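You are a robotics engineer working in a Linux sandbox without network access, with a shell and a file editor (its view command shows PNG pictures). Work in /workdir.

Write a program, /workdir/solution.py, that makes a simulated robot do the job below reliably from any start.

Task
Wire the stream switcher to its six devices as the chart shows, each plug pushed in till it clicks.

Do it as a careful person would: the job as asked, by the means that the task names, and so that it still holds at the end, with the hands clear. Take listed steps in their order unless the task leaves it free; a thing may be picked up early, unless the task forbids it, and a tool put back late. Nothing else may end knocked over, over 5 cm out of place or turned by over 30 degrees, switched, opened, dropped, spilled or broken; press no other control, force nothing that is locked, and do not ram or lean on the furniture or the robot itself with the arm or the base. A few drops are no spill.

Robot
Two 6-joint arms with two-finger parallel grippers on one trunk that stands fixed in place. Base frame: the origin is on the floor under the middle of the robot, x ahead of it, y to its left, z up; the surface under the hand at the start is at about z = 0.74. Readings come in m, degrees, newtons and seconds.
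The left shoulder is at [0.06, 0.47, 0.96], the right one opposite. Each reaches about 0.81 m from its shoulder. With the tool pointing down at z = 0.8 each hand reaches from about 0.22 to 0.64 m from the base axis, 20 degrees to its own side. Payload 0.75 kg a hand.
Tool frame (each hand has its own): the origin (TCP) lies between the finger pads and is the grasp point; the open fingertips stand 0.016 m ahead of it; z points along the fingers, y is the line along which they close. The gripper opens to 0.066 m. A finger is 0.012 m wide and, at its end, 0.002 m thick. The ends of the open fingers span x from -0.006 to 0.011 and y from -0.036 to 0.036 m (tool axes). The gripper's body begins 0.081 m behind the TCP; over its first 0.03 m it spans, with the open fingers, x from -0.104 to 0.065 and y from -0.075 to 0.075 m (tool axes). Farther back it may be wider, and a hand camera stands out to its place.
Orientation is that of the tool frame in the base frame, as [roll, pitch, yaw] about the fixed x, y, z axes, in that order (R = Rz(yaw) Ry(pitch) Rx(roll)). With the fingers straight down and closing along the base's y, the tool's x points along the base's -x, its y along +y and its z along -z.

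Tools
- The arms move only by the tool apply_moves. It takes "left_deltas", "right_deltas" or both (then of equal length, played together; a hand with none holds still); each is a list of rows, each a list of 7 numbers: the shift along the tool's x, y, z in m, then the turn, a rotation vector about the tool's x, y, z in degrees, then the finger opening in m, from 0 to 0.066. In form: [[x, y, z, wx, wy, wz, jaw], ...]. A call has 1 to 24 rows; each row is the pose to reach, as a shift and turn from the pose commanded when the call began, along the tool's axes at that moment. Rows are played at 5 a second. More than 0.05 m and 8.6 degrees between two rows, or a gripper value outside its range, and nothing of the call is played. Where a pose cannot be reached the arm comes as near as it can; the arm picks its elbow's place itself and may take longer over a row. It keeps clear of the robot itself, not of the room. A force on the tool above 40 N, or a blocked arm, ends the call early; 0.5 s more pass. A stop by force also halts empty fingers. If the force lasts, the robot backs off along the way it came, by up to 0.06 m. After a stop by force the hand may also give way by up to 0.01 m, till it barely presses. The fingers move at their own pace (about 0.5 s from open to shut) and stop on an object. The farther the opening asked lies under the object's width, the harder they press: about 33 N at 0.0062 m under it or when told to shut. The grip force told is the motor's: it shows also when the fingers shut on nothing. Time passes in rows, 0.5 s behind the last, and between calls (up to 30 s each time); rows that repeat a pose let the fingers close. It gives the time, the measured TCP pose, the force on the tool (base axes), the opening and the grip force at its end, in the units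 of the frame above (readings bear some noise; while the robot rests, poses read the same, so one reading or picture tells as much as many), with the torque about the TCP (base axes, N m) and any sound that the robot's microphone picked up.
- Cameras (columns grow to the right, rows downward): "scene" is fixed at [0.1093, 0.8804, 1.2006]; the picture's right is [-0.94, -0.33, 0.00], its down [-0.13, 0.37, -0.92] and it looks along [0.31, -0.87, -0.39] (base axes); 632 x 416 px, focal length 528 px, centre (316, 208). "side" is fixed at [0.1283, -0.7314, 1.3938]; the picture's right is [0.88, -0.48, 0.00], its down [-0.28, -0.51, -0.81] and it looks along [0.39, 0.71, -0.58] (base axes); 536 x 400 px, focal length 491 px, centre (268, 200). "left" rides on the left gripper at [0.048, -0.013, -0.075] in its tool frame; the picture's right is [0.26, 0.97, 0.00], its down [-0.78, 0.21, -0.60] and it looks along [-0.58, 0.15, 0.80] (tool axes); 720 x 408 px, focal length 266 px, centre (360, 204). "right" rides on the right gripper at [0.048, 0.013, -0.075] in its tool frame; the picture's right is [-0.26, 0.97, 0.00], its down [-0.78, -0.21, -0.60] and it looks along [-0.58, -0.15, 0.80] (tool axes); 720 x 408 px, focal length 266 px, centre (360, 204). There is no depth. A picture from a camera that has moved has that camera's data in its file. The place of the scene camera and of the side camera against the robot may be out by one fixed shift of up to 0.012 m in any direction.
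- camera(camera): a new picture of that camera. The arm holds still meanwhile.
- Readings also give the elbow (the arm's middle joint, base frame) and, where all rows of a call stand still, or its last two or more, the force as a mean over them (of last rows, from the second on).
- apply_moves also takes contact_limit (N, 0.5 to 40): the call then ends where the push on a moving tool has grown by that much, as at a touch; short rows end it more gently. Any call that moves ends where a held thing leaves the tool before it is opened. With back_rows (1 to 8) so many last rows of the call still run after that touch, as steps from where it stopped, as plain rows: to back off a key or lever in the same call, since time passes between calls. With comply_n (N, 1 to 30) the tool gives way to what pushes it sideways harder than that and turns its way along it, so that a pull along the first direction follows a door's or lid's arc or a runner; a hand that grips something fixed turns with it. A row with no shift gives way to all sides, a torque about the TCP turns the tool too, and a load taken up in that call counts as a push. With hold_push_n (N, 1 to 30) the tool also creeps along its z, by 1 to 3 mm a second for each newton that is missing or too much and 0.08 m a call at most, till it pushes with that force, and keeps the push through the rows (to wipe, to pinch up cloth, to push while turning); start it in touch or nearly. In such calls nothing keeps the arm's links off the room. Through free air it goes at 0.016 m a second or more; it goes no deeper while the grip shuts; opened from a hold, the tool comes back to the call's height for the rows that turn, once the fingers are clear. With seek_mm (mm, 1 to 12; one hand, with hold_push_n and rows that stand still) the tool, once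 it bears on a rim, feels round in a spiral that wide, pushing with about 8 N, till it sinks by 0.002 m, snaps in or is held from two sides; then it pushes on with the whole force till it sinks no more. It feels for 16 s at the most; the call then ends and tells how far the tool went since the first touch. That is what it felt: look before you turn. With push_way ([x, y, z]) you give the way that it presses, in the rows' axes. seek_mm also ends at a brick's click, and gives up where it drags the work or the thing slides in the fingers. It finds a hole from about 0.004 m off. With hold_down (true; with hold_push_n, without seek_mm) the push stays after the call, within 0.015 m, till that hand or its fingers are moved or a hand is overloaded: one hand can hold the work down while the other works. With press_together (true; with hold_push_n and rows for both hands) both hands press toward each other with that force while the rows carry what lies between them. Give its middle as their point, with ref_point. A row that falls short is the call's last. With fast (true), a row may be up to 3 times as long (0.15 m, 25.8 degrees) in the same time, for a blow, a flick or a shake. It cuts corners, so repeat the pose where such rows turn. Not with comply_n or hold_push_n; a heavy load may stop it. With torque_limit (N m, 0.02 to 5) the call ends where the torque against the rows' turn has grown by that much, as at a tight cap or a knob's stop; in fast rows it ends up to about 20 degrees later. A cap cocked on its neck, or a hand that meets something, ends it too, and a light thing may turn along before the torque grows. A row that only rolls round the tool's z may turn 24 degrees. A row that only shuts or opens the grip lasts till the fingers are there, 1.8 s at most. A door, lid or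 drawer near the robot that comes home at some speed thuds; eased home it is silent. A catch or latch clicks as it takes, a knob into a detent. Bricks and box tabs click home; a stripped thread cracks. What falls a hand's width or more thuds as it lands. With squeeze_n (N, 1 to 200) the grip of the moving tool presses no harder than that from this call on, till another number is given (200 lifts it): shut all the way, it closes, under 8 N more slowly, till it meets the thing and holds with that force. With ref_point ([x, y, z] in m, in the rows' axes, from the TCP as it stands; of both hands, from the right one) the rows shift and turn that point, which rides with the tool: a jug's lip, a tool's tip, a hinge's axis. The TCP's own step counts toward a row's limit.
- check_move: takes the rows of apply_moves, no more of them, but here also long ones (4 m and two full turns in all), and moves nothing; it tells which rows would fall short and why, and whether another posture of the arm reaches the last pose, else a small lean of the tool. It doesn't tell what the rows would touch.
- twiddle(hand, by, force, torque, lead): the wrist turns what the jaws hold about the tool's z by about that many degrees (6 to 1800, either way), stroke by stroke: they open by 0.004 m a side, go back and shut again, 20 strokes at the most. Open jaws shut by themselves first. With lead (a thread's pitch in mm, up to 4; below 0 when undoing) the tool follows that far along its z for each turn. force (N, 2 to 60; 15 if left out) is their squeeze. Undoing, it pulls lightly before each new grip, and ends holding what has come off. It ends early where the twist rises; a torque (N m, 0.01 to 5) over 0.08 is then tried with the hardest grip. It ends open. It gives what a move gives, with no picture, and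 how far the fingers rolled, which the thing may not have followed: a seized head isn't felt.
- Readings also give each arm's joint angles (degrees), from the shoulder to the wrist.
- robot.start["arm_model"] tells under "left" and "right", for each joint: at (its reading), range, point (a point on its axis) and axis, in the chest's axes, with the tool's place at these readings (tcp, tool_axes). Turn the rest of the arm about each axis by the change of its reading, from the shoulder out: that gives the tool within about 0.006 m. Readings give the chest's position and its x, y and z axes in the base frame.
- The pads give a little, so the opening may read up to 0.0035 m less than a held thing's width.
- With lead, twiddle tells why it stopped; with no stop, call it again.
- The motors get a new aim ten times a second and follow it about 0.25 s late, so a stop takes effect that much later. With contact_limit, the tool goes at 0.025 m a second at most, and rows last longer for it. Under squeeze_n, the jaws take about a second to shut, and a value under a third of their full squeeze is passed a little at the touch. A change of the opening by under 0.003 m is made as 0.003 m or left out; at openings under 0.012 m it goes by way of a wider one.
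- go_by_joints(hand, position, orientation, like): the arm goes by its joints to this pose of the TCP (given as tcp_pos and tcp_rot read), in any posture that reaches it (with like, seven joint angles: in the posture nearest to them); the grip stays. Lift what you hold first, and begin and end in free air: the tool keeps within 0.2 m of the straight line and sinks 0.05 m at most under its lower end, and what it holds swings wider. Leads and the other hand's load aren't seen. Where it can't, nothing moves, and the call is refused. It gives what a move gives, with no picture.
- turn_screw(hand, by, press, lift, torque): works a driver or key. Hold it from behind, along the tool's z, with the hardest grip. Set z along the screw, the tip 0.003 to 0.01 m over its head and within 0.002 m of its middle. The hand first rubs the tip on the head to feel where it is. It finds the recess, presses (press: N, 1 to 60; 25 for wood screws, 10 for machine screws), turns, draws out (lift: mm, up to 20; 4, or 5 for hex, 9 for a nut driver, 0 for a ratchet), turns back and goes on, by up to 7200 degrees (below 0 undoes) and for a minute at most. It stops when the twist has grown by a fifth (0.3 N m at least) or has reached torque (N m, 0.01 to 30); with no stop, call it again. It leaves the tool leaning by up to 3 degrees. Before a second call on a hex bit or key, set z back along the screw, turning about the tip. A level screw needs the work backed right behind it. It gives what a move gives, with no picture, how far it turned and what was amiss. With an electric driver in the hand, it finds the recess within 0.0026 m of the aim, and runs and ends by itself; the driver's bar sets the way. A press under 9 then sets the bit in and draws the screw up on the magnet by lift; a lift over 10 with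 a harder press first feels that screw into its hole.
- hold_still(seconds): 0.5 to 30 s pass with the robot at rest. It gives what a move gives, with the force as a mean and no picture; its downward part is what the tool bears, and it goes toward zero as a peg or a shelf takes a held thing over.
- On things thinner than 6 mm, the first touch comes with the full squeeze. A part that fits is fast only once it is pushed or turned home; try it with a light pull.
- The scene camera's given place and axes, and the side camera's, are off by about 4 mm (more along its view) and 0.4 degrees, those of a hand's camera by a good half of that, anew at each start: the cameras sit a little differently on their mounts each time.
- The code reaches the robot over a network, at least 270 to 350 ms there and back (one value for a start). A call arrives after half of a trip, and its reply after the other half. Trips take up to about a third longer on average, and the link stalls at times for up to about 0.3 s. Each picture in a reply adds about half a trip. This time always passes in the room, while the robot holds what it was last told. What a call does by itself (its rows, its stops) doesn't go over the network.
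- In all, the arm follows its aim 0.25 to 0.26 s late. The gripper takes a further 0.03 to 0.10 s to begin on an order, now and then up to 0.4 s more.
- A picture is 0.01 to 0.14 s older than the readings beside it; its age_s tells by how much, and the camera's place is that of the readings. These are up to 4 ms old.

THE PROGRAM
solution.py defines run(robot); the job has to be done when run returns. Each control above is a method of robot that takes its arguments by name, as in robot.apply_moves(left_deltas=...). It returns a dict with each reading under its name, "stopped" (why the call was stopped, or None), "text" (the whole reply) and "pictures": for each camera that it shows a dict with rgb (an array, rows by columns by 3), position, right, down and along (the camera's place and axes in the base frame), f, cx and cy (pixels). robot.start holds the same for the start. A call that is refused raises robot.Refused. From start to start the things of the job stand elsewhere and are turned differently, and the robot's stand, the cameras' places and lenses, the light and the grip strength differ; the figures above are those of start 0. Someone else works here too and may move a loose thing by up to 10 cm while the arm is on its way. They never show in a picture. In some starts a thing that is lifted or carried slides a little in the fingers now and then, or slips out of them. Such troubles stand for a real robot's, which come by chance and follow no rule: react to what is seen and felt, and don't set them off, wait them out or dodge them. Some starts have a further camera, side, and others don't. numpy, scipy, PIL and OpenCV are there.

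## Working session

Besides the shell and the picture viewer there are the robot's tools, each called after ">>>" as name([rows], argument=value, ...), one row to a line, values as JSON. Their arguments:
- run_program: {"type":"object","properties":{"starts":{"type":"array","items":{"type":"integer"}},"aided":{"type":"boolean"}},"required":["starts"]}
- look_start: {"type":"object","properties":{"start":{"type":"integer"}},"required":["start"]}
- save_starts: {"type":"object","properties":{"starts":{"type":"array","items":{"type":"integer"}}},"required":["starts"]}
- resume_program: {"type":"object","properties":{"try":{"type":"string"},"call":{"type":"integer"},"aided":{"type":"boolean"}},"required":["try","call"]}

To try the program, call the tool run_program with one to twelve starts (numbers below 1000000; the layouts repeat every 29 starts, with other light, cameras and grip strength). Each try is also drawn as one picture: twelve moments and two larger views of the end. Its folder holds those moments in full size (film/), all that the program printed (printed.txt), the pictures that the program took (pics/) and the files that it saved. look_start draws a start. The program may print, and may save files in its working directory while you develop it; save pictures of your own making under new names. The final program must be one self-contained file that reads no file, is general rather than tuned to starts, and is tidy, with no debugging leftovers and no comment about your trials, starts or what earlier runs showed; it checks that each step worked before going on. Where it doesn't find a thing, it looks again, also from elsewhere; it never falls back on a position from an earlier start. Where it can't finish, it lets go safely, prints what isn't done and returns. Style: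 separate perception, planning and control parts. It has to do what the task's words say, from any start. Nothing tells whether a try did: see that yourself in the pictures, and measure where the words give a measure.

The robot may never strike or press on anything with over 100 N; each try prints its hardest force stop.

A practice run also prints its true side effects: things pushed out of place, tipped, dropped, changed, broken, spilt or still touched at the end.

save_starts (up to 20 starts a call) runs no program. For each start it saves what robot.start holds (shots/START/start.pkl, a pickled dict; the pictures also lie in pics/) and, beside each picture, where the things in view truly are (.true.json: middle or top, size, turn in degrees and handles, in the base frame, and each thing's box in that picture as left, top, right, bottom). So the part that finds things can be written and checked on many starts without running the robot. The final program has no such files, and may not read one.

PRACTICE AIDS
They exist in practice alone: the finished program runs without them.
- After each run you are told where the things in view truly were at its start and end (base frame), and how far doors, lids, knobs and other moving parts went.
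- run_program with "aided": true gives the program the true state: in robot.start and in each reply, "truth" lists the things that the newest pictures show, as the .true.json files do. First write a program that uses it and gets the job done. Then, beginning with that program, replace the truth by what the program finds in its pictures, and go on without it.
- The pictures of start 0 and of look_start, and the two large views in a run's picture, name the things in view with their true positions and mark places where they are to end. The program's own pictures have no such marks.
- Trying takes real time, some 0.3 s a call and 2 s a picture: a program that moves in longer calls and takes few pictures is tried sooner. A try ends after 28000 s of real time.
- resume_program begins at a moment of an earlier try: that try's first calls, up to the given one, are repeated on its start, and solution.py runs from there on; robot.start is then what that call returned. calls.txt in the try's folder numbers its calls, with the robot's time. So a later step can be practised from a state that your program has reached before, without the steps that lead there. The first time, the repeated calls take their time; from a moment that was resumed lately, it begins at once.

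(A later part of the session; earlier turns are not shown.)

```bash
cd /workdir && cat src/p1*.py src/p2*.py src/p3*.py
```

```text
"""Wire the stream switcher to its six devices.

Parts: geometry, what the things look like, perception, planning, control, the job.
Poses are 4 x 4 frames in the base frame; lengths are in metres, angles in radians.
"""
from collections import Counter, namedtuple
from contextlib import suppress
from itertools import combinations, permutations, product

import cv2
import numpy as np
from scipy.spatial.transform import Rotation

HANDS = ("left", "right")
SIDE = {"left": 1, "right": -1}
MM = 0.001
DEG = np.pi / 180


# ---------------------------------------------------------------- geometry

def frame(position=(0, 0, 0), turn=(0, 0, 0)):
    """Frame at a position, turned by a rotation vector."""
    pose = np.eye(4)
    pose[:3, :3] = cv2.Rodrigues(np.array(turn, float))[0]
    pose[:3, 3] = position
    return pose


def twist(step):
    return frame(step[:3], step[3:6])


def untwist(pose):
    return np.r_[pose[:3, 3], Rotation.from_matrix(pose[:3, :3]).as_rotvec()]


def inverse(pose):
    back = np.eye(4)
    back[:3, :3] = pose[:3, :3].T
    back[:3, 3] = -pose[:3, 3] @ pose[:3, :3]
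    return back


def place(pose, points):
    return np.asarray(points) @ pose[:3, :3].T + pose[:3, 3]


def level(position, heading):
    """Upright frame whose x points along a heading."""
    return frame(position, (0, 0, heading))


def heading_of(pose):
    return np.arctan2(pose[1, 0], pose[0, 0])


def leaning(lean):
    """Tool turned so that its fingers point down and lean toward +x, with its camera behind."""
    return frame(turn=(0, np.pi - lean, 0))


def length(vectors):
    return np.linalg.norm(vectors, axis=-1)


def between(start, end, pace):
    """Poses on the straight way from one pose to another, a pace or 7 degrees apart at most."""
    step = untwist(inverse(start) @ end)
    count = int(max(length(step[:3]) / pace, length(step[3:]) / (7 * DEG))) + 1
    return [start @ twist(step * (k + 1) / count) for k in range(count)]


def toward(start, end, distance):
    """The pose that lies a distance along the way from one pose to another."""
    step = untwist(inverse(start) @ end)
    return start @ twist(step * min(1, distance / (length(step[:3]) + 0.1 * length(step[3:]) + 1e-9)))


def raised(pose, height):
    return frame((0, 0, height)) @ pose


class Chain:
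    """Kinematics of one arm, from the model that the robot gives."""

    USUAL = np.radians([0, 20, 70, 0, 60, 0])

    def __init__(self, start, hand):
        model = start["arm_model"][hand]
        chest = np.eye(4)
        chest[:3, :3] = np.transpose(start["chest axes"])
        chest[:3, 3] = start["chest position"]
        self.moving = [j for j, (low, high) in enumerate(model["range"]) if high > low]
        self.rest = np.radians(model["at"])[self.moving]
        self.low, self.high = np.radians(model["range"])[self.moving].T
        axes = np.array(model["axis"])[self.moving] @ chest[:3, :3].T
        self.axes = axes / length(axes)[:, None]
        self.points = place(chest, model["point"])[self.moving]
        turn = Rotation.from_matrix(np.transpose(model["tool_axes"])).as_rotvec()
        self.tool = chest @ frame(model["tcp"], turn)
        self.senses = np.sign(self.jacobian(self.USUAL)[1][5])

    def links(self, joints):
        poses = [np.eye(4)]
        for axis, point, angle in zip(self.axes, self.points, joints - self.rest):
            hinge = frame(turn=axis * angle)
            hinge[:3, 3] = point - hinge[:3, :3] @ point
            poses.append(poses[-1] @ hinge)
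        return np.array(poses[1:])

    def forward(self, joints):
        return self.links(joints)[-1] @ self.tool

    def jacobian(self, joints):
        """The tool's pose, and its shift and turn per turn of each joint."""
        links = self.links(joints)
        pose = links[-1] @ self.tool
        axes = np.einsum("jab,jb->ja", links[:, :3, :3], self.axes)
        points = np.einsum("jab,jb->ja", links[:, :3, :3], self.points) + links[:, :3, 3]
        return pose, np.c_[np.cross(axes, pose[:3, 3] - points), axes].T

    def posture(self, pose):
        """Joint angles of the usual posture, swung and rolled toward a pose."""
        swing = np.arctan2(*(pose[:2, 3] - self.points[0, :2])[::-1])
        roll = np.arctan2(-pose[0, 1], pose[1, 1]) - swing
        return self.USUAL + self.senses * [swing, 0, 0, 0, 0, roll]

    def solve(self, goal, joints, rounds=25):
        """Joint angles near the given ones that reach a pose, and by how much they miss it."""
        scale = np.array([1, 1, 1, 0.2, 0.2, 0.2])
        for _ in range(rounds):
            pose, jacobian = self.jacobian(joints)
            turn = cv2.Rodrigues(goal[:3, :3] @ pose[:3, :3].T)[0].ravel()
            miss = np.r_[goal[:3, 3] - pose[:3, 3], turn] * scale
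            if length(miss) < 2e-5:
                break
            jacobian = jacobian * scale[:, None]
            step = np.linalg.solve(jacobian.T @ jacobian + 1e-5 * np.eye(6), jacobian.T @ miss)
            joints = joints + step * min(1, 0.4 / (abs(step).max() + 1e-12))
        return joints, length(miss)

    def blend(self, angles, pose):
        """The joint angles that agree best with the rounded readings of the joints and of the tool."""
        joints = angles[self.moving]
        at, jacobian = self.jacobian(joints)
        weights = np.repeat([DEG / MM, 1], 3)
        miss = np.r_[pose[:3, 3] - at[:3, 3], cv2.Rodrigues(pose[:3, :3] @ at[:3, :3].T)[0].ravel()] * weights
        jacobian = jacobian * weights[:, None]
        return joints + np.linalg.solve(jacobian.T @ jacobian + np.eye(6), jacobian.T @ miss)

    def slack(self, joints):
        """How far the tightest joint is from its limit."""
        return np.minimum(joints - self.low, self.high - joints).min()


# ---------------------------------------------------------------- what the things look like
# A box's frame lies in the middle of its socket plate, a plug's frame in the front face of its
# body; x is the way that a plug goes in, z is up. Sizes here are in millimetres.

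TABLE = 0.74
SOCKET_HEIGHT = TABLE + 23 * MM
PLATE_HEIGHT = 32.6
ROUTER_FRONT = 33.3
PORT_PITCH = 42

Lead = namedtuple("Lead", "device port socket body tip")
CHART = {
    "yellow": Lead("router", 0, (13.0, 8.9), (34, 16, 13), (13, 11.7, 8)),
    "red": Lead("camera", 1, (15.1, 5.65), (34, 20, 12), (9, 14, 4.5)),
    "purple": Lead("mic", 2, (7.13,), (34, 14, 14), (30, 6.3)),
    "white": Lead("monitor", 3, (15.1, 5.65), (34, 20, 12), (9, 14, 4.5)),
    "blue": Lead("speaker", 4, (4.17,), (34, 12, 12), (14, 3.5)),
    "green": Lead("power", 5, (6.24,), (34, 13, 13), (9.5, 5.5)),
}
BODY, BOOT, CORD = 34, 10, 405
HUES = {"yellow": (46, 0.72), "red": (2, 0.68), "purple": (268, 0.52), "blue": (222, 0.63), "green": (126, 0.51)}
PLATE_WIDTH = {"switcher": 252, "router": 84, "camera": 77.6, "mic": 67.3,
               "monitor": 104.2, "speaker": 72.3, "power": 63.9}
BOXES = tuple(PLATE_WIDTH)
SOCKETS = [(box, colour) for colour, lead in CHART.items() for box in ("switcher", lead.device)]

# One finger as convex pieces in the tool frame, with y counted outward from its pad.
FINGER = [MM * np.array(piece) for piece in (
    [(8.4, 0.1, 16), (8.1, 1.8, 16.5), (-1.5, 0, 15.6), (-2.5, 2, 17),
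     (17.6, 3.5, -40.5), (19.4, 25.4, -39), (-22.8, 5.8, -44), (-28.5, 22, -42)],
    [(27, 5, -45), (28, 23, -46), (28, 27, -51), (25, 28, -56), (19, 28, -59), (0, 6, -50), (0, 28, -50)],
    [(19, 28, -58), (19, 6, -58), (19, 28, -70), (19, 6, -70), (-22, 6, -44), (-22, 28, -70), (-22, 8, -70)])]


def finger_pieces(jaw):
    return [(piece + [0, jaw / 2, 0]) * [1, side, 1] for piece in FINGER for side in (1, -1)]


def section(size, x=0.0, y=0.0):
    """Rim of a rectangle (width, height) or a circle (diameter,) that stands across the x axis."""
    if len(size) == 1:
        angles = np.arange(24) * np.pi / 12
        rim = np.c_[np.cos(angles), np.sin(angles)] * size[0] / 2
    else:
        across = np.linspace(-0.5, 0.5, 2 + int(size[0] / 20))
        rim = np.array(list(product(across, (-0.5, 0.5)))) * size
    return MM * np.c_[np.full(len(rim), x), rim + [y, 0]]


def rounded_block(size, radius):
    """Points on a block with round edges that reaches back from x = 0."""
    ways = np.array([way for way in product((0, 1), repeat=3) if any(way)], float)
    corner = np.array(size) / 2 - radius + radius * ways / length(ways)[:, None]
    return MM * (np.vstack([corner * signs for signs in product((1, -1), repeat=3)]) - [size[0] / 2, 0, 0])


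def socket_offsets(box):
    """Sideways place (mm) of each lead's socket on a box."""
    if box == "switcher":
        return {colour: (2.5 - lead.port) * PORT_PITCH for colour, lead in CHART.items()}
    return {colour: 0.0 for colour, lead in CHART.items() if lead.device == box}


def socket_area(colour):
    size = np.array(CHART[colour].socket) * MM
    return size.prod() if len(size) == 2 else np.pi / 4 * size[0] ** 2


def plug_pieces(colour):
    """Body, boot and tip of a plug."""
    lead = CHART[colour]
    return (rounded_block(lead.body, 2),
            np.vstack([section((8.7,), -BODY), section((6.2,), -BODY - BOOT)]),
            np.vstack([section(lead.tip[1:]), section(lead.tip[1:], lead.tip[0] - 1),
                       section(np.subtract(lead.tip[1:], 1.2), lead.tip[0])]))


def tip_length(colour):
    return CHART[colour].tip[0] * MM


def body_width(colour):
    return CHART[colour].body[1] * MM


# ---------------------------------------------------------------- perception: pictures and edges

Edges = namedtuple("Edges", "points pixels normals expected")


def sample(image, pixels):
    maps = np.asarray(pixels, np.float32) - 0.5
    return cv2.remap(image, maps[..., 0], maps[..., 1], cv2.INTER_LINEAR, borderMode=cv2.BORDER_REPLICATE)


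def disc(size):
    return cv2.getStructuringElement(cv2.MORPH_ELLIPSE, (size, size))


class Sight:
    """One picture of a hand's camera, with the readings that go with it."""

    def __init__(self, hand, picture, joints, jaw):
        self.hand, self.joints, self.jaw = hand, joints, jaw
        self.rgb = picture["rgb"].astype(np.float32)
        self.grey = self.rgb.mean(2)
        self.focal, self.centre = picture["f"], np.array([picture["cx"], picture["cy"]])
        axes = np.c_[picture["right"], picture["down"], picture["along"]]
        self.read_pose = frame(picture["position"], Rotation.from_matrix(axes).as_rotvec())
        self.hidden = np.zeros(self.grey.shape, np.uint8)
        brightest = self.rgb.max(2)
        neutral = self.rgb[(brightest > 45) & (self.rgb.min(2) > 0.72 * brightest)]
        balance = np.median(neutral / neutral.mean(1, keepdims=True), 0) if len(neutral) > 500 else 1
        smooth = cv2.GaussianBlur(self.rgb / balance, (0, 0), 0.6)
        self.hue, saturation, self.value = cv2.split(cv2.cvtColor(smooth, cv2.COLOR_RGB2HSV))
        self.chroma = saturation * self.value
        self.tints = {}

    def strength(self, colour, brightness):
        if colour not in self.tints:
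            hue, saturation = HUES[colour]
            apart = abs((self.hue - hue + 180) % 360 - 180)
            self.tints[colour] = np.clip((24 - apart) / 10, 0, 1) * self.chroma / saturation
        return self.tints[colour] / (brightness + 10)

    def likeness(self, colour):
        """How much each pixel has a lead's colour, from 0 to 1; for white, how much it lacks colour."""
        if colour not in HUES:
            return np.clip(2.5 - 10 * self.chroma / (self.value + 10), 0, 1)
        return np.clip(1.6 * self.strength(colour, self.value) - 0.4, 0, 1)

    def other_leads(self, colour):
        """Mask of what has the colour of another lead."""
        coloured = np.max([self.likeness(other) for other in HUES if other != colour], 0) > 0.6
        return cv2.dilate(cv2.erode(np.uint8(coloured), disc(2)), disc(5))

    def tone(self, colour):
        """A picture in which a lead of that colour is brighter than what is round it."""
        if colour not in HUES:
            return self.grey
        return 40 + 100 * self.strength(colour, cv2.GaussianBlur(self.value, (0, 0), 4))

    def project(self, points):
        """Pixels of points given in the camera's frame."""
        return points[..., :2] / np.maximum(points[..., 2:], 1e-3) * self.focal + self.centre

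    def rays(self, pixels):
        return np.c_[(pixels - self.centre) / self.focal, np.ones(len(pixels))]

    def cover(self, pieces, pose, margin):
        """Mask of the convex pieces of a thing at a pose in the camera's frame."""
        mask = np.zeros_like(self.hidden)
        for piece in pieces:
            points = place(pose, piece)
            points = points[points[:, 2] > 0.005]
            if len(points) > 2:
                corners = np.round(self.project(points) - 0.5).astype(np.int32)
                cv2.fillConvexPoly(mask, cv2.convexHull(corners), 1)
        return cv2.dilate(mask, disc(2 * margin + 1))

    def shows(self, pixels, hidden):
        height, width = self.grey.shape
        inside = ((pixels > 3) & (pixels < [width - 3, height - 3])).all(-1)
        columns, rows = np.moveaxis(np.clip(pixels, 0, [width - 1, height - 1]).astype(int), -1, 0)
        return inside & (hidden[rows, columns] == 0)

    def outline(self, piece, pose, spacing=3.0):
        """Points along the silhouette of a convex piece, with their pixels and outward normals."""
        points = place(pose, piece)
        ahead = points[:, 2] > 0.02
        if ahead.sum() < 3:
            return np.zeros((0, 3)), np.zeros((0, 2)), np.zeros((0, 2))
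        pixels = self.project(points[ahead])
        ring = cv2.convexHull(pixels.astype(np.float32), returnPoints=False).ravel()
        ring = np.r_[ring, ring[0]]
        sides = np.diff(pixels[ring], axis=0)
        ends = np.r_[0, np.cumsum(length(sides) + 1e-9)]
        count = max(10, int(ends[-1] / spacing))
        along = (np.arange(count) + 0.5) * ends[-1] / count
        outward = np.c_[sides[:, 1], -sides[:, 0]] / np.diff(ends)[:, None]
        near = min(1.5, ends[-1] / 16)
        before, here, after = (outward[np.searchsorted(ends[1:-1], (along + d) % ends[-1])]
                               for d in (-near, 0, near))
        smooth = (before * after).sum(1) > 0.3
        points = np.stack([np.interp(along, ends, axis) for axis in piece[ahead][ring].T], 1)[smooth]
        return points, self.project(place(pose, points)), here[smooth]

    def edges(self, image, outline, hidden, reach, sign=1):
        """Steps from bright to dark (sign -1: dark to bright, 0: either) across an outline, within reach of it."""
        seen = self.shows(outline[1], hidden)
        points, pixels, normals = (part[seen] for part in outline)
        if not len(points):
            return Edges(points, pixels, normals, 0)
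        offsets = np.arange(-reach - 1, reach + 1.01, 0.25)
        lines = pixels[:, None] + offsets[:, None] * normals[:, None]
        sideways = normals[:, None, ::-1] * [-1, 1]
        profile = sum(sample(image, lines + k * sideways) for k in (-1, 0, 1)) / 3
        drop, offsets = profile[:, :-8] - profile[:, 8:], offsets[4:-4]
        drop = sign * drop if sign else abs(drop)
        best = np.arange(len(drop)), np.argmax(drop * np.exp(-0.5 * (offsets / reach) ** 2), 1)
        weight = np.maximum(drop - 0.6 * drop[best][:, None], 0) * (abs(offsets - offsets[best[1], None]) < 1.6)
        offset = (weight * offsets).sum(1) / (weight.sum(1) + 1e-9)
        contrast = drop[best] / (2 * profile[:, 4:-4][best] + 10)
        good = (contrast > 0.035) & (abs(offset) < reach - 0.3)
        return Edges(points[good], (pixels + offset[:, None] * normals)[good], normals[good], len(points))

    def misses(self, edges, pose):
        return ((self.project(place(pose, edges.points)) - edges.pixels) * edges.normals).sum(1)

    def agreement(self, edges, pose):
        """Number of edge points that a pose explains."""
        return int((abs(self.misses(edges, pose)) < 0.9).sum())

    def dark_spots(self):
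        """Middles and areas (pixels) of small dark patches on an even ground: possible sockets."""
        grey = cv2.GaussianBlur(self.grey, (0, 0), 0.6)
        ground = cv2.morphologyEx(grey, cv2.MORPH_CLOSE, disc(25))
        spots = []
        for share in (0.8, 0.68, 0.55):
            count, labels, stats, middles = cv2.connectedComponentsWithStats(np.uint8(grey < share * ground))
            for label in np.flatnonzero(self.shows(middles, self.hidden) & (stats[:, 4] >= 3) & (stats[:, 4] < 900)):
                x, y, width, height, _ = stats[label]
                middle = middles[label] + 0.5
                if min(x, y) < 3 or any(length(middle - spot[:2]) < 3 for spot in spots):
                    continue
                window = np.s_[y - 3:y + height + 3, x - 3:x + width + 3]
                patch, spot = grey[window], np.uint8(labels[window] == label)
                inner, outer = (cv2.dilate(spot, np.ones((size, size), np.uint8)) > 0 for size in (3, 7))
                low, usual, high = np.percentile(patch[outer & ~inner], [10, 50, 90])
                if low > 0.8 * usual and high < 1.25 * usual and usual > 20 and patch[spot > 0].min() < 0.7 * usual:
                    spots.append(np.r_[middle, np.clip((usual - patch[inner]) / (0.7 * usual), 0, 1).sum()])
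        return np.reshape(spots, (-1, 3))


def join(parts):
    return Edges(*(np.vstack(column) for column in list(zip(*parts))[:3]), sum(part.expected for part in parts))


Estimate = namedtuple("Estimate", "value spread")


def fit_edges(sight, prior, poses_of, edges_of, reaches, start=None, free=None):
    """Robust fit of a state to a picture.

    poses_of(state) gives the poses of some things in the camera's frame, edges_of(poses, reach)
    the edges found for each. Returns the new estimate and, for each thing, the number of edge
    points that it explains and the number that should be in view.
    """
    state = np.array(prior.value if start is None else start, float)
    stiffness = np.linalg.inv(prior.spread)
    for reach in reaches:
        found = edges_of(poses_of(state), reach)

        def misses(trial):
            return np.concatenate([sight.misses(*pair) for pair in zip(found, poses_of(trial))])

        miss = misses(state)
        slope = np.zeros((len(miss), len(state)))
        for index in range(len(state)) if free is None else free:
            nudged = state.copy()
            nudged[index] += 1e-6
            slope[:, index] = (misses(nudged) - miss) / 1e-6
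        for _ in range(3):
            weight = 1 / (1 + (4 * miss / reach) ** 2) / 0.6 ** 2
            information = slope.T @ (slope * weight[:, None]) + stiffness
            step = -np.linalg.solve(information, slope.T @ (weight * miss) + stiffness @ (state - prior.value))
            state, miss = state + step, miss + slope @ step
    tally = [(sight.agreement(edges, pose), edges.expected) for edges, pose in zip(found, poses_of(state))]
    return Estimate(state, np.linalg.inv(information)), tally
```

```bash
cd /workdir && cat src/p4*.py
```

```text
# ---------------------------------------------------------------- perception: arms and boxes

class Survey:
    """Running estimate of how each arm's readings err and of where the boxes stand.

    For each arm: an offset for every joint, the camera's misplacement on the hand, and a small
    rest that holds only near the present pose. For each box: x, y and heading.
    """

    ARM_SPREAD = np.r_[[1.2 * DEG] * 3, [3 * DEG] * 3, [2.5 * MM] * 3, [0.3 * DEG] * 3,
                       [0.6 * MM] * 3, [0.2 * DEG] * 3]
    UNKNOWN = np.array([0.1, 0.1, 6 * DEG])

    def __init__(self, chains, mounts):
        self.chains, self.mounts = chains, mounts
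        self.index = {hand: np.arange(18) + 18 * k for k, hand in enumerate(HANDS)}
        self.index.update({box: np.arange(3) + 36 + 3 * k for k, box in enumerate(BOXES)})
        spread = np.r_[self.ARM_SPREAD, self.ARM_SPREAD, np.tile(self.UNKNOWN, len(BOXES)), 2 * MM]
        self.estimate = Estimate(np.zeros(len(spread)), np.diag(spread ** 2))
        self.known, self.locked, self.filled = [], set(), set()
        self.last_joints = {}

    def part(self, name, state=None):
        return (self.estimate.value if state is None else state)[self.index[name]]

    def correction(self, hand, joints, state=None):
        """The frames before and behind a read tool pose that make it the true one."""
        state = self.estimate.value if state is None else state
        errors, chain = self.part(hand, state), self.chains[hand]
        before = chain.forward(joints + errors[:6]) @ inverse(chain.forward(joints))
        before[2, 3] += state[-1]
        return before, twist(errors[12:])

    def tool(self, hand, joints, read_pose, state=None):
        before, behind = self.correction(hand, joints, state)
        return before @ read_pose @ behind

    def joints_for(self, hand, goal, near):
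        """The joint readings at which the tool truly is at a goal, and by how much they miss it."""
        errors = self.part(hand)
        goal = frame((0, 0, -self.estimate.value[-1])) @ goal @ inverse(twist(errors[12:]))
        joints, miss = self.chains[hand].solve(goal, near + errors[:6])
        return joints - errors[:6], miss

    def mount(self, hand, state=None):
        return twist(self.part(hand, state)[6:12]) @ self.mounts[hand]

    def tool_in(self, sight, state=None):
        return self.tool(sight.hand, sight.joints, sight.read_pose @ inverse(self.mounts[sight.hand]), state)

    def camera(self, sight, state=None):
        return self.tool_in(sight, state) @ self.mount(sight.hand, state)

    def box(self, box, state=None):
        x, y, heading = self.part(box, state)
        return level((x, y, SOCKET_HEIGHT), heading)

    def socket(self, box, colour):
        return self.box(box) @ frame((0, socket_offsets(box)[colour] * MM, 0))

    def fronts(self, ys):
        """How far ahead the row of boxes begins, at some sideways places."""
        fronts = np.full(np.shape(ys), self.part("switcher")[0] + 0.03)
        for box in self.known:
            x, y, heading = self.part(box)
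            beside = abs(ys - y) < PLATE_WIDTH[box] * MM / 2 + 0.012
            fronts = np.where(beside, np.minimum(fronts, x - (ys - y) * heading), fronts)
        return fronts

    def loosened(self, box, spread, pose=None):
        """The estimate with more doubt about a box, which may also be given a new pose."""
        value, doubt = self.estimate.value.copy(), self.estimate.spread.copy()
        doubt[self.index[box], self.index[box]] += np.square(spread)
        if pose is not None:
            value[self.index[box]] = pose
        return Estimate(value, doubt)

    def filled_mask(self, sight):
        """Mask of the plugs that are in their sockets."""
        pieces = [place(self.socket(box, colour), piece) for box, colour in self.filled
                  for piece in plug_pieces(colour)[:2]]
        return sight.cover(pieces, inverse(self.camera(sight)), 4)

    def begin(self, sight):
        """Mask the fingers in a new picture and let the arm's local error fade with its travel."""
        travel = abs(sight.joints - self.last_joints.get(sight.hand, sight.joints)).max()
        self.last_joints[sight.hand] = sight.joints
        keep, local = np.exp(-0.15 - travel / (25 * DEG)), self.index[sight.hand][12:]
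        value, spread = self.estimate
        value[local] *= keep
        spread[local] *= keep
        spread[:, local] *= keep
        spread[local, local] += (1 - keep ** 2) * self.ARM_SPREAD[12:] ** 2
        sight.hidden = sight.cover(finger_pieces(sight.jaw), inverse(self.mount(sight.hand)), 3)

    def fit_fingers(self, sight):
        """Find where the camera sits on its hand from the outline of the open, empty fingers."""
        pieces = finger_pieces(sight.jaw)

        def edges_of(poses, reach):
            hidden = sight.cover(pieces[2:], poses[0], 8)
            outlines = [sight.outline(piece, poses[0], 5) for piece in pieces[:2]]
            return [join([sight.edges(sight.grey, [part[outline[0][:, 2] > -0.015] for part in outline],
                                      hidden, reach, -1) for outline in outlines])]

        estimate, [(good, expected)] = fit_edges(
            sight, self.estimate, lambda state: [inverse(self.mount(sight.hand, state))], edges_of,
            (16, 10, 6, 3, 2), free=self.index[sight.hand][6:12])
        if good > 0.7 * expected:
            self.estimate = estimate
        return good > 0.7 * expected

    def spots(self, sight):
        """Possible sockets as rows of x, y, area and pixel."""
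        spots, camera = sight.dark_spots(), self.camera(sight)
        rays = sight.rays(spots[:, :2]) @ camera[:3, :3].T
        spots, rays = spots[rays[:, 2] < -0.15], rays[rays[:, 2] < -0.15]
        depth = (SOCKET_HEIGHT - camera[2, 3]) / rays[:, 2]
        area = spots[:, 2] * (depth / sight.focal) ** 2 / abs(rays[:, 0])
        return np.c_[camera[:2, 3] + depth[:, None] * rays[:, :2], area, spots[:, :2]]

    def fit_boxes(self, sight, boxes, prior, reaches, edges_of=None, start=None):
        def poses_of(state):
            world = inverse(self.camera(sight, state))
            return [world @ self.box(box, state) for box in boxes]

        def plate_edges(poses, reach):
            return [box_edges(sight, box, pose, reach) for box, pose in zip(boxes, poses)]

        free = np.r_[np.concatenate([self.index[name] for name in [sight.hand, *boxes]]), -1]
        return fit_edges(sight, prior, poses_of, edges_of or plate_edges, reaches, start, free)

    def lock(self, sight):
        """First fix of an arm, on the switcher's row of sockets."""
        spots = self.spots(sight)
        for pose, pairs in switcher_guesses(spots)[:4]:
            prior = self.estimate if self.known else self.loosened("switcher", np.zeros(3), pose)
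            points = np.repeat([(0, socket_offsets("switcher")[colour] * MM, 0) for colour in pairs], 2, 0)
            pixels = np.repeat(spots[list(pairs.values()), 3:], 2, 0)
            marks = Edges(points, pixels, np.tile(np.eye(2), (len(pairs), 1)), len(points))
            rough, _ = self.fit_boxes(sight, ["switcher"], prior, (200, 30, 8), lambda poses, reach: [marks])
            fine, [(good, expected)] = self.fit_boxes(sight, ["switcher"], prior, (6, 4, 2.5, 2), start=rough.value)
            if good > 70 and good > 0.75 * expected:
                self.estimate, self.known = fine, self.known or ["switcher"]
                self.locked.add(sight.hand)
                return True
        return False

    def tally(self, sight, box, state=None):
        """Edge points found and expected on a box's sockets, on its plate's long edges and on its two ends."""
        pose = inverse(self.camera(sight, state)) @ self.box(box, state)
        (plate, sign), *sockets = box_outlines(sight, box, pose)
        ends = np.trunc(1.001 * plate[0][:, 1] / (PLATE_WIDTH[box] * MM / 2))
        found = [join([sight.edges(sight.grey, outline, sight.hidden, 2, -1) for outline, _ in sockets])]
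        found += [sight.edges(sight.grey, [part[ends == end] for part in plate], sight.hidden, 2, sign)
                  for end in (0, 1, -1)]
        return np.array([(sight.agreement(edges, pose), edges.expected) for edges in found]).T

    def share(self, sight, box, state=None):
        """How well a box fits a picture, from 0 to 1; its many long edges do not outweigh the rest."""
        good, expected = self.tally(sight, box, state)
        weights = np.minimum(expected, (20, 25, 7, 7))
        return weights @ (good / np.maximum(expected, 1)) / max(weights.sum(), 7)

    def update(self, sight):
        """Refine everything from the known boxes in a picture; returns how well each one fits."""
        counts = {box: self.tally(sight, box)[1].sum() for box in self.known}
        boxes = [box for box in self.known if counts[box] >= 8]
        shares = {}
        while boxes:
            estimate, _ = self.fit_boxes(sight, boxes, self.estimate, (6, 3, 2))
            shares.update({box: self.share(sight, box, estimate.value) for box in boxes})
            worst = min(boxes, key=shares.get)
            if shares[worst] > 0.8:
                self.estimate = estimate
                break
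            boxes.remove(worst)
        for box in shares:
            if shares[box] < 0.88 and counts[box] >= 20:
                shares[box] = self.refind(sight, box, max(0.9, shares[box] + 0.1)) or shares[box]
        return shares

    def follow(self, sight, box, moves, spread, least=0.55):
        """Find a box that may have made one of some moves (x, y, heading); returns how well it fits, or 0."""
        best = least, None
        for move in moves:
            prior = self.loosened(box, spread, self.part(box) + move)
            estimate, [(good, _)] = self.fit_boxes(sight, [box], prior, (7, 4, 2.5, 2))
            share = self.share(sight, box, estimate.value) * (good >= 7)
            if share > best[0] + 0.05 * (best[1] is not None):
                best = share, estimate
            if share > 0.95:
                break
        if best[1] is None:
            return 0
        self.estimate = best[1]
        return best[0]

    def refind(self, sight, box, least):
        """Look for a box round its last place, and wherever a dark spot could be one of its open sockets."""
        moves = [(x * MM, y * MM, 0) for x, y in product((0, 9, -9, 18), (0, 5, -5, 11, -11))]
        spots, here = self.spots(sight), self.part(box)
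        for colour, offset in socket_offsets(box).items():
            for (x, y, area, *_), heading in product(spots, (here[2], 0, 10 * DEG, -10 * DEG)):
                move = np.r_[place(level((x, y, 0), heading), (0, -offset * MM, 0))[:2], heading] - here
                if ((box, colour) not in self.filled and abs(np.log(area / socket_area(colour))) < 0.6
                        and abs(move[0]) < 0.09 and abs(move[1]) < 0.035):
                    moves.append(move)
        return self.follow(sight, box, moves, (3 * MM, 3 * MM, 4 * DEG), least)

    def discover(self, sight, boxes):
        """Look for devices by their socket and plate, anywhere along the switcher's row."""
        spots = self.spots(sight)
        for box in boxes:
            colour, = socket_offsets(box)
            row = self.part("switcher")
            taken = [(self.box(other)[1, 3], PLATE_WIDTH[other] * MM / 2) for other in self.known]
            best = 0.8, None
            for x, y, area, *_ in spots:
                if abs(x - row[0]) > 0.13 or abs(np.log(area / socket_area(colour))) > 0.6:
                    continue
                if any(abs(y - middle) < half for middle, half in taken):
                    continue
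                estimate, _ = self.fit_boxes(sight, [box], self.loosened(box, self.UNKNOWN, (x, y, 0)), (5, 3, 2))
                good, expected = self.tally(sight, box, estimate.value)[:, :2 if box == "router" else 4]
                best = max(best, ((good / np.maximum(expected, 3)).min(), estimate), key=lambda entry: entry[0])
            if best[1] is not None:
                self.estimate = best[1]
                self.known.append(box)


def box_outlines(sight, box, pose):
    """Outlines of a box's plate and sockets, each with the sign of its edge."""
    if box == "router":
        rim = sight.outline(section((PLATE_WIDTH[box], ROUTER_FRONT)), pose, 5)
        top = (rim[0][:, 2] > 0) & (abs(rim[0][:, 1]) < 0.45 * PLATE_WIDTH[box] * MM)
        outlines = [([part[top] for part in rim], -1)]
    else:
        outlines = [(sight.outline(section((PLATE_WIDTH[box], PLATE_HEIGHT)), pose, 4), 1)]
    for colour, offset in socket_offsets(box).items():
        outlines.append((sight.outline(section(CHART[colour].socket, -0.3, offset), pose, 2.5), -1))
    return outlines


def box_edges(sight, box, pose, reach):
    return join([sight.edges(sight.grey, outline, sight.hidden, reach, sign)
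                 for outline, sign in box_outlines(sight, box, pose)])


def switcher_guesses(spots):
    """Ways in which dark spots could be the switcher's sockets, best first: (pose, spot of each lead)."""
    colours = sorted(CHART, key=lambda colour: CHART[colour].port)
    areas = np.array([socket_area(colour) for colour in colours])
    pitch, guesses = PORT_PITCH * MM, {}
    for first, second, gap in product(spots, spots, range(2, 6)):
        step = (second[:2] - first[:2]) / gap
        if not (0.7 * pitch < -step[1] < 1.5 * pitch and abs(step[0]) < 0.3 * abs(step[1])):
            continue
        for port in range(6 - gap):
            places = first[:2] + np.outer(np.arange(6) - port, step)
            sizes = np.log(spots[:, 2] / (areas[:, None] * (step @ step) / pitch ** 2))
            match = np.exp(-0.5 * ((length(places[:, None] - spots[:, :2]) / 0.005) ** 2 + (sizes / 0.6) ** 2))
            pairs = {colour: row.argmax() for colour, row in zip(colours, match) if row.max() > 0.2}
            if len(pairs) >= 4:
                pose = np.r_[places.mean(0), np.arctan2(step[0], -step[1])]
                guesses[tuple(pairs.items())] = match.max(1).sum(), pose, pairs
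    return [guess[1:] for guess in sorted(guesses.values(), key=lambda guess: -guess[0])]
```

```bash
cd /workdir && cat src/p5*.py
```

```text
# ---------------------------------------------------------------- perception: plugs
# A plug's state is its shift and turn about the middle of its body, and the blur (pixels) by
# which it looks thicker than it is. Its pose is in the base frame or, while held, in the tool's.

MIDDLE = frame((-17 * MM, 0, 0))
UNITS = np.array([MM, MM, MM, DEG, DEG, DEG, 1])
GUESSED = UNITS * [8, 8, 2.5, 4, 5, 15, 0.3]
NEW_VIEW = UNITS * [2, 2, 0.8, 1, 1, 3, 0.3]
GRASPED_FLAT = UNITS * [3, 0.6, 0.4, 1.2, 0.8, 1.5, 0.3]
GRASPED = UNITS * [3, 0.6, 1.5, 1.2, 4, 1.5, 0.3]
IN_SOCKET = UNITS * [4, 1, 0.5, 1, 1, 2, 0.3]
STEADY = UNITS * [0.3, 0.3, 0.3, 0.7, 0.7, 0.7, 0.12]
SLID = UNITS * [4, 0.7, 3, 2, 6, 2, 0.12]

Plug = namedtuple("Plug", "colour pose doubt blur share seen", defaults=(np.zeros((7, 7)), 0, 0, 0))


def middle_of(plug):
    return (plug.pose @ MIDDLE)[:3, 3]


def tip_of(plug):
    return plug.pose @ frame((tip_length(plug.colour), 0, 0))


def shifted(plug, pose):
    """A plug carried over into another frame."""
    return plug._replace(pose=pose @ plug.pose)


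def lying(colour, x, y, heading):
    return Plug(colour, level((x, y, TABLE + CHART[colour].body[2] * MM / 2), heading))


def flattened(plug):
    return lying(plug.colour, *plug.pose[:2, 3], heading_of(plug.pose))


def squared(plug):
    """A plug in the tool's frame, set square between the pads."""
    (x, _, z), axis = middle_of(plug), plug.pose[:3, 0]
    return Plug(plug.colour, frame((x, 0, z)) @ inverse(leaning(np.arctan2(axis[2], -axis[0]))) @ inverse(MIDDLE))


def plug_edges(sight, tone, hidden, colour, pose, reach):
    body, boot, tip = plug_pieces(colour)
    neck, beyond = sight.outline(boot, pose, 2.5), hidden | sight.cover([body], pose, 2)
    sides = neck[0][:, 0] > boot[:, 0].min() + MM
    edges = [sight.edges(tone, sight.outline(body, pose, 2.5), hidden | sight.cover([boot], pose, 2), reach),
             sight.edges(tone, [part[sides] for part in neck], beyond, reach)]
    if tip_length(colour) > 0.02:
        point = sight.outline(tip, pose, 1)
        end = point[0][:, 0] > tip_length(colour) - 2 * MM
        edges.append(sight.edges(sight.grey, [part[end] for part in point], beyond, min(reach, 5), 0))
    return join(edges)


def fit_plug(sight, camera, plug, drift, reaches=(8, 5, 3, 2), pitch=0.0):
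    """Refine a plug that may have drifted by so much; it is given in the same frame as the camera."""
    tone, hidden = sight.tone(plug.colour), sight.hidden | sight.other_leads(plug.colour)
    seen_from = inverse(camera) @ plug.pose @ MIDDLE
    per_pixel = length(seen_from[:3, 3]) / sight.focal / (np.array(CHART[plug.colour].body) * MM / 2)

    def poses_of(state):
        return [seen_from @ twist(state) @ np.diag([*(1 + state[6] * per_pixel), 1]) @ inverse(MIDDLE)]

    prior = Estimate(np.r_[np.zeros(6), plug.blur], plug.doubt + np.diag(drift ** 2))
    (state, doubt), [(good, expected)] = fit_edges(
        sight, prior, poses_of,
        lambda poses, reach: [plug_edges(sight, tone, hidden, plug.colour, poses[0], reach)], reaches,
        prior.value + [0, 0, 0, 0, pitch, 0, 0])
    pose = seen_from @ twist(state) @ inverse(MIDDLE)
    pixels = sight.outline(plug_pieces(plug.colour)[0], pose)[1]
    seen = sight.shows(pixels, hidden).sum() / max(len(pixels), 1)
    return Plug(plug.colour, camera @ pose, doubt, state[6], good / max(expected, 1), seen)


def preferred(plugs):
    """The best of some fits; a later one has to be clearly better than an earlier one."""
    return max(zip(plugs, 0.04 * (np.arange(len(plugs)) == 0)), key=lambda entry: entry[0].share + entry[1])[0]


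def fit_grasped(sight, mount, tool, plug):
    """A plug just taken, in the tool's frame; it may have lain flat or with one end up."""
    reaches, seen = (10, 6, 4, 3, 2), squared(shifted(plug, inverse(tool)))
    fits = [fit_plug(sight, mount, seen, GRASPED, reaches, pitch * DEG) for pitch in (0, 6, -6)]
    if middle_of(plug)[2] - middle_of(flattened(plug))[2] < 2 * MM and abs(plug.pose[2, 0]) < 3 * DEG:
        fits.insert(0, fit_plug(sight, mount, squared(shifted(flattened(plug), inverse(tool))), GRASPED_FLAT, reaches))
    return preferred(fits)


def fit_held(sight, mount, grasped):
    """The held plug as it was grasped, unless the picture shows that it has slid; also tells whether it has."""
    steady = fit_plug(sight, mount, grasped, STEADY, (4, 3, 2))
    if steady.share > 0.8 * grasped.share and length(middle_of(steady) - middle_of(grasped)) < 0.7 * MM:
        return steady, False
    fits = [fit_plug(sight, mount, grasped, SLID, reaches, pitch * DEG)
            for reaches, pitch in (((7, 4, 3, 2), 0), ((9, 5, 3, 2), 7), ((9, 5, 3, 2), -7), ((22, 14, 8, 4, 3, 2), 0))]
    return preferred(fits + [steady]), True


def lies_over(sight, mount, plug):
    """Whether another lead lies across a held plug."""
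    body, _, tip = (sight.cover([piece], inverse(mount) @ plug.pose, 0) for piece in plug_pieces(plug.colour))
    body, tip = cv2.erode(body, disc(9)), cv2.erode(tip, disc(3))
    foreign = body & (sight.likeness(plug.colour) < 0.2) | tip & cv2.erode(sight.other_leads(plug.colour), disc(5))
    foreign = cv2.morphologyEx(np.uint8(foreign & ~sight.hidden & 1), cv2.MORPH_OPEN, disc(5))
    return foreign.sum() > 90


def seat_of(survey, sight, box, colour):
    """The plug in a socket as a picture shows it, or None; and whether the socket is seen to be open."""
    camera, socket = survey.camera(sight), survey.socket(box, colour)
    fits = [fit_plug(sight, camera, Plug(colour, socket @ frame((-gap, 0, 0))), IN_SOCKET, (5, 3, 2))
            for gap in np.arange(0, tip_length(colour), 4 * MM)]
    plug = max(fits, key=merit)
    pose = inverse(camera) @ socket
    hole = sight.edges(sight.grey, sight.outline(section(CHART[colour].socket, -0.3), pose, 1.5), sight.hidden, 2, -1)
    found = plug.share > 0.7 and plug.seen > 0.5
    return plug if found else None, not found and sight.agreement(hole, pose) > max(0.75 * hole.expected, 5)


class Plan:
    """The table in one picture, as seen from straight above; rows run along x, columns along y."""

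    CELL = 1.5 * MM
    CORNER = np.array([0.14, -0.72])
    SHAPE = (320, 960)

    def __init__(self, sight, camera, hidden, fronts, hanging=False):
        """With hanging, the plan rises toward the boxes as the cords of plugged-in leads do."""
        cells = self.CORNER + np.moveaxis(np.indices(self.SHAPE), 0, -1) * self.CELL
        before = fronts(cells[0, :, 1]) - cells[..., 0]
        heights = np.interp(before, (0.05, 0.13), (SOCKET_HEIGHT if hanging else TABLE + 8 * MM, TABLE + 8 * MM))
        points = place(inverse(camera), np.dstack([cells, heights]))
        self.sight, self.pixels = sight, sight.project(points)
        self.seen = sight.shows(self.pixels, hidden) & (points[..., 2] > 0.03) & (length(points) < 0.42) & (before > 0)

    @classmethod
    def cells(cls, points):
        """Columns and rows of points on the table."""
        return ((points[..., :2] - cls.CORNER) / cls.CELL)[..., ::-1] + 0.5

    def likeness(self, colour):
        likeness = sample(self.sight.likeness(colour), self.pixels) * self.seen
        if colour not in HUES:
            grey = sample(self.sight.grey, self.pixels)
            bare = np.float32(likeness > 0.7)
            filled = np.where(bare, grey, cv2.blur(grey * bare, (31, 31)) / (cv2.blur(bare, (31, 31)) + 1e-6))
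            ground = cv2.medianBlur(np.uint8(np.clip(filled, 0, 255)), 41)
            likeness *= np.clip((grey / (ground + 5.0) - 1.08) / 0.17, 0, 1)
        return likeness

    def plug_guesses(self, colour, likeness):
        """Scores and plugs for the thick patches of a colour that have a cord at one end only."""
        size = CHART[colour].body
        thick = cv2.morphologyEx(likeness, cv2.MORPH_OPEN, disc(5))
        along, across = np.meshgrid(np.arange(-size[0] - 24, 14, 1.5), np.arange(-19.5, 20, 1.5))
        body = (along > -size[0]) & (along < 0) & (abs(across) < size[1] / 2)
        cord = (along < -size[0] - 3) & (abs(across) < 3)
        clear = ((abs(across) > size[1] / 2 + 4) & (abs(across) < size[1] / 2 + 9) & (along < 0)
                 | (along > 5) & (abs(across) < size[1] / 2))
        headings = np.arange(-18, 18) * 10 * DEG
        ways = np.c_[np.cos(headings), np.sin(headings)][:, None]
        sides = ways[..., ::-1] * [-1, 1]
        parts = [(image, MM * (ways * along[part, None] + sides * across[part, None]), weight)
                 for image, part, weight in ((thick, body, 1), (likeness, cord, 0.5), (likeness, clear, -1))]
        patches, guesses = cv2.blur(thick, (7, 7)), []
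        while patches.max() > 0.35 and len(guesses) < 6:
            row, column = np.unravel_index(patches.argmax(), self.SHAPE)
            cv2.circle(patches, (int(column), int(row)), 9, 0, -1)
            trials = []
            for ahead, aside in product(range(3, size[0], 3), (-3, 0, 3)):
                fronts = self.CORNER + self.CELL * np.array([row, column]) + MM * (ahead * ways + aside * sides)
                score = sum(weight * sample(image, self.cells(fronts + offsets)).mean(1)
                            for image, offsets, weight in parts)
                trials.append((score.max(), *fronts[score.argmax(), 0], headings[score.argmax()]))
            guesses.append(max(trials))
        return [(score, lying(colour, *spot)) for score, *spot in guesses if score > 0.4]


class Table:
    """What lies on the table: the loose plugs of each lead and the cords."""

    def __init__(self, survey):
        self.survey = survey
        self.loose = {colour: [] for colour in CHART}
        self.fresh = []
        self.cords = {colour: np.zeros(Plan.SHAPE, np.float32) for colour in CHART}

    def plugs(self):
        return sum(self.loose.values(), [])

    def open_sockets(self, colour):
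        """The boxes that still want a plug of this lead, from left to right."""
        boxes = [box for box in ("switcher", CHART[colour].device)
                 if box in self.survey.known and (box, colour) not in self.survey.filled]
        return sorted(boxes, key=lambda box: -self.survey.socket(box, colour)[1, 3])

    def wanted(self, colour):
        """How many plugs of a lead are in no socket."""
        return 2 - sum(lead == colour for _, lead in self.survey.filled)

    def is_fresh(self, plug):
        return any(plug is other for other in self.fresh)

    def forget(self, plug):
        self.loose[plug.colour] = [other for other in self.loose[plug.colour] if other is not plug]

    def update(self, sight):
        """Take in a picture from above."""
        camera, hidden = self.survey.camera(sight), sight.hidden | self.survey.filled_mask(sight)

        def cover(plugs, parts=slice(None)):
            pieces = [place(plug.pose, piece) for plug in plugs for piece in plug_pieces(plug.colour)[parts]]
            return sight.cover(pieces, inverse(camera), 3)

        flat, hanging = (Plan(sight, camera, hidden, self.survey.fronts, hangs) for hangs in (False, True))
        tips = np.zeros_like(hidden)
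        for colour in (*HUES, "white"):
            wanted = self.wanted(colour)
            plan = flat if wanted else hanging
            likeness = plan.likeness(colour)
            found = find_plugs(sight, camera, plan, colour, likeness)[:wanted] if wanted else []
            self.merge(colour, found, plan, wanted)
            tips |= cover(found, slice(2, 3))
            explained = cover(found) | tips * (colour == "white")
            self.cords[colour][plan.seen] = (likeness * (1 - sample(explained, plan.pixels)))[plan.seen]

    def merge(self, colour, found, plan, wanted):
        """Put newly found plugs in the place of those that the picture should have shown."""
        kept = []
        for old in self.loose[colour]:
            twin = next((new for new in found if length(middle_of(new) - middle_of(old)) < 0.015), None)
            outline = plan.cells(place(old.pose, plug_pieces(colour)[0]))[None]
            if twin is None and sample(np.float32(plan.seen), outline).mean() < 0.9:
                kept.append(old)
            elif twin is not None and self.is_fresh(old) and merit(old) > merit(twin):
                found = [old if new is twin else new for new in found]
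        self.fresh += found
        self.loose[colour] = sorted(found + kept, key=lambda plug: -merit(plug) - 0.2 * self.is_fresh(plug))[:wanted]

    def obstacles(self, plug, own_cord=True):
        """Plan of the cords and of all plugs but one; those in sockets stand high and count as wider."""
        obstacles = np.max([cords for colour, cords in self.cords.items() if own_cord or colour != plug.colour], 0)
        pieces = [place(other.pose, piece) for other in self.plugs() if other is not plug
                  for piece in plug_pieces(other.colour)]
        for box, colour in self.survey.filled:
            outline = np.vstack([section((CHART[colour].body[1] + 12, 0), x) for x in (0, -BODY - 4)])
            pieces.append(place(self.survey.socket(box, colour), np.vstack([outline, section((12, 0), -BODY - 3 * BOOT)])))
        for piece in pieces:
            cv2.fillConvexPoly(obstacles, cv2.convexHull(np.int32(Plan.cells(piece))), 1.5)
        return obstacles


def merit(plug):
    return plug.share * (0.5 + 0.5 * plug.seen)


def find_plugs(sight, camera, plan, colour, likeness):
    """The plugs of one colour that lie on the table in a picture, the surest first."""
    fits = [(score, fit_plug(sight, camera, guess, GUESSED)) for score, guess in plan.plug_guesses(colour, likeness)]
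    plugs = []
    for score, plug in sorted(fits, key=lambda fit: -fit[0] - merit(fit[1])):
        if (plug.share > 0.6 and plug.seen > 0.55 and score + merit(plug) > 1.35
                and all(length(middle_of(plug) - middle_of(other)) > 0.012 for other in plugs)):
            plugs.append(plug)
    return plugs
```

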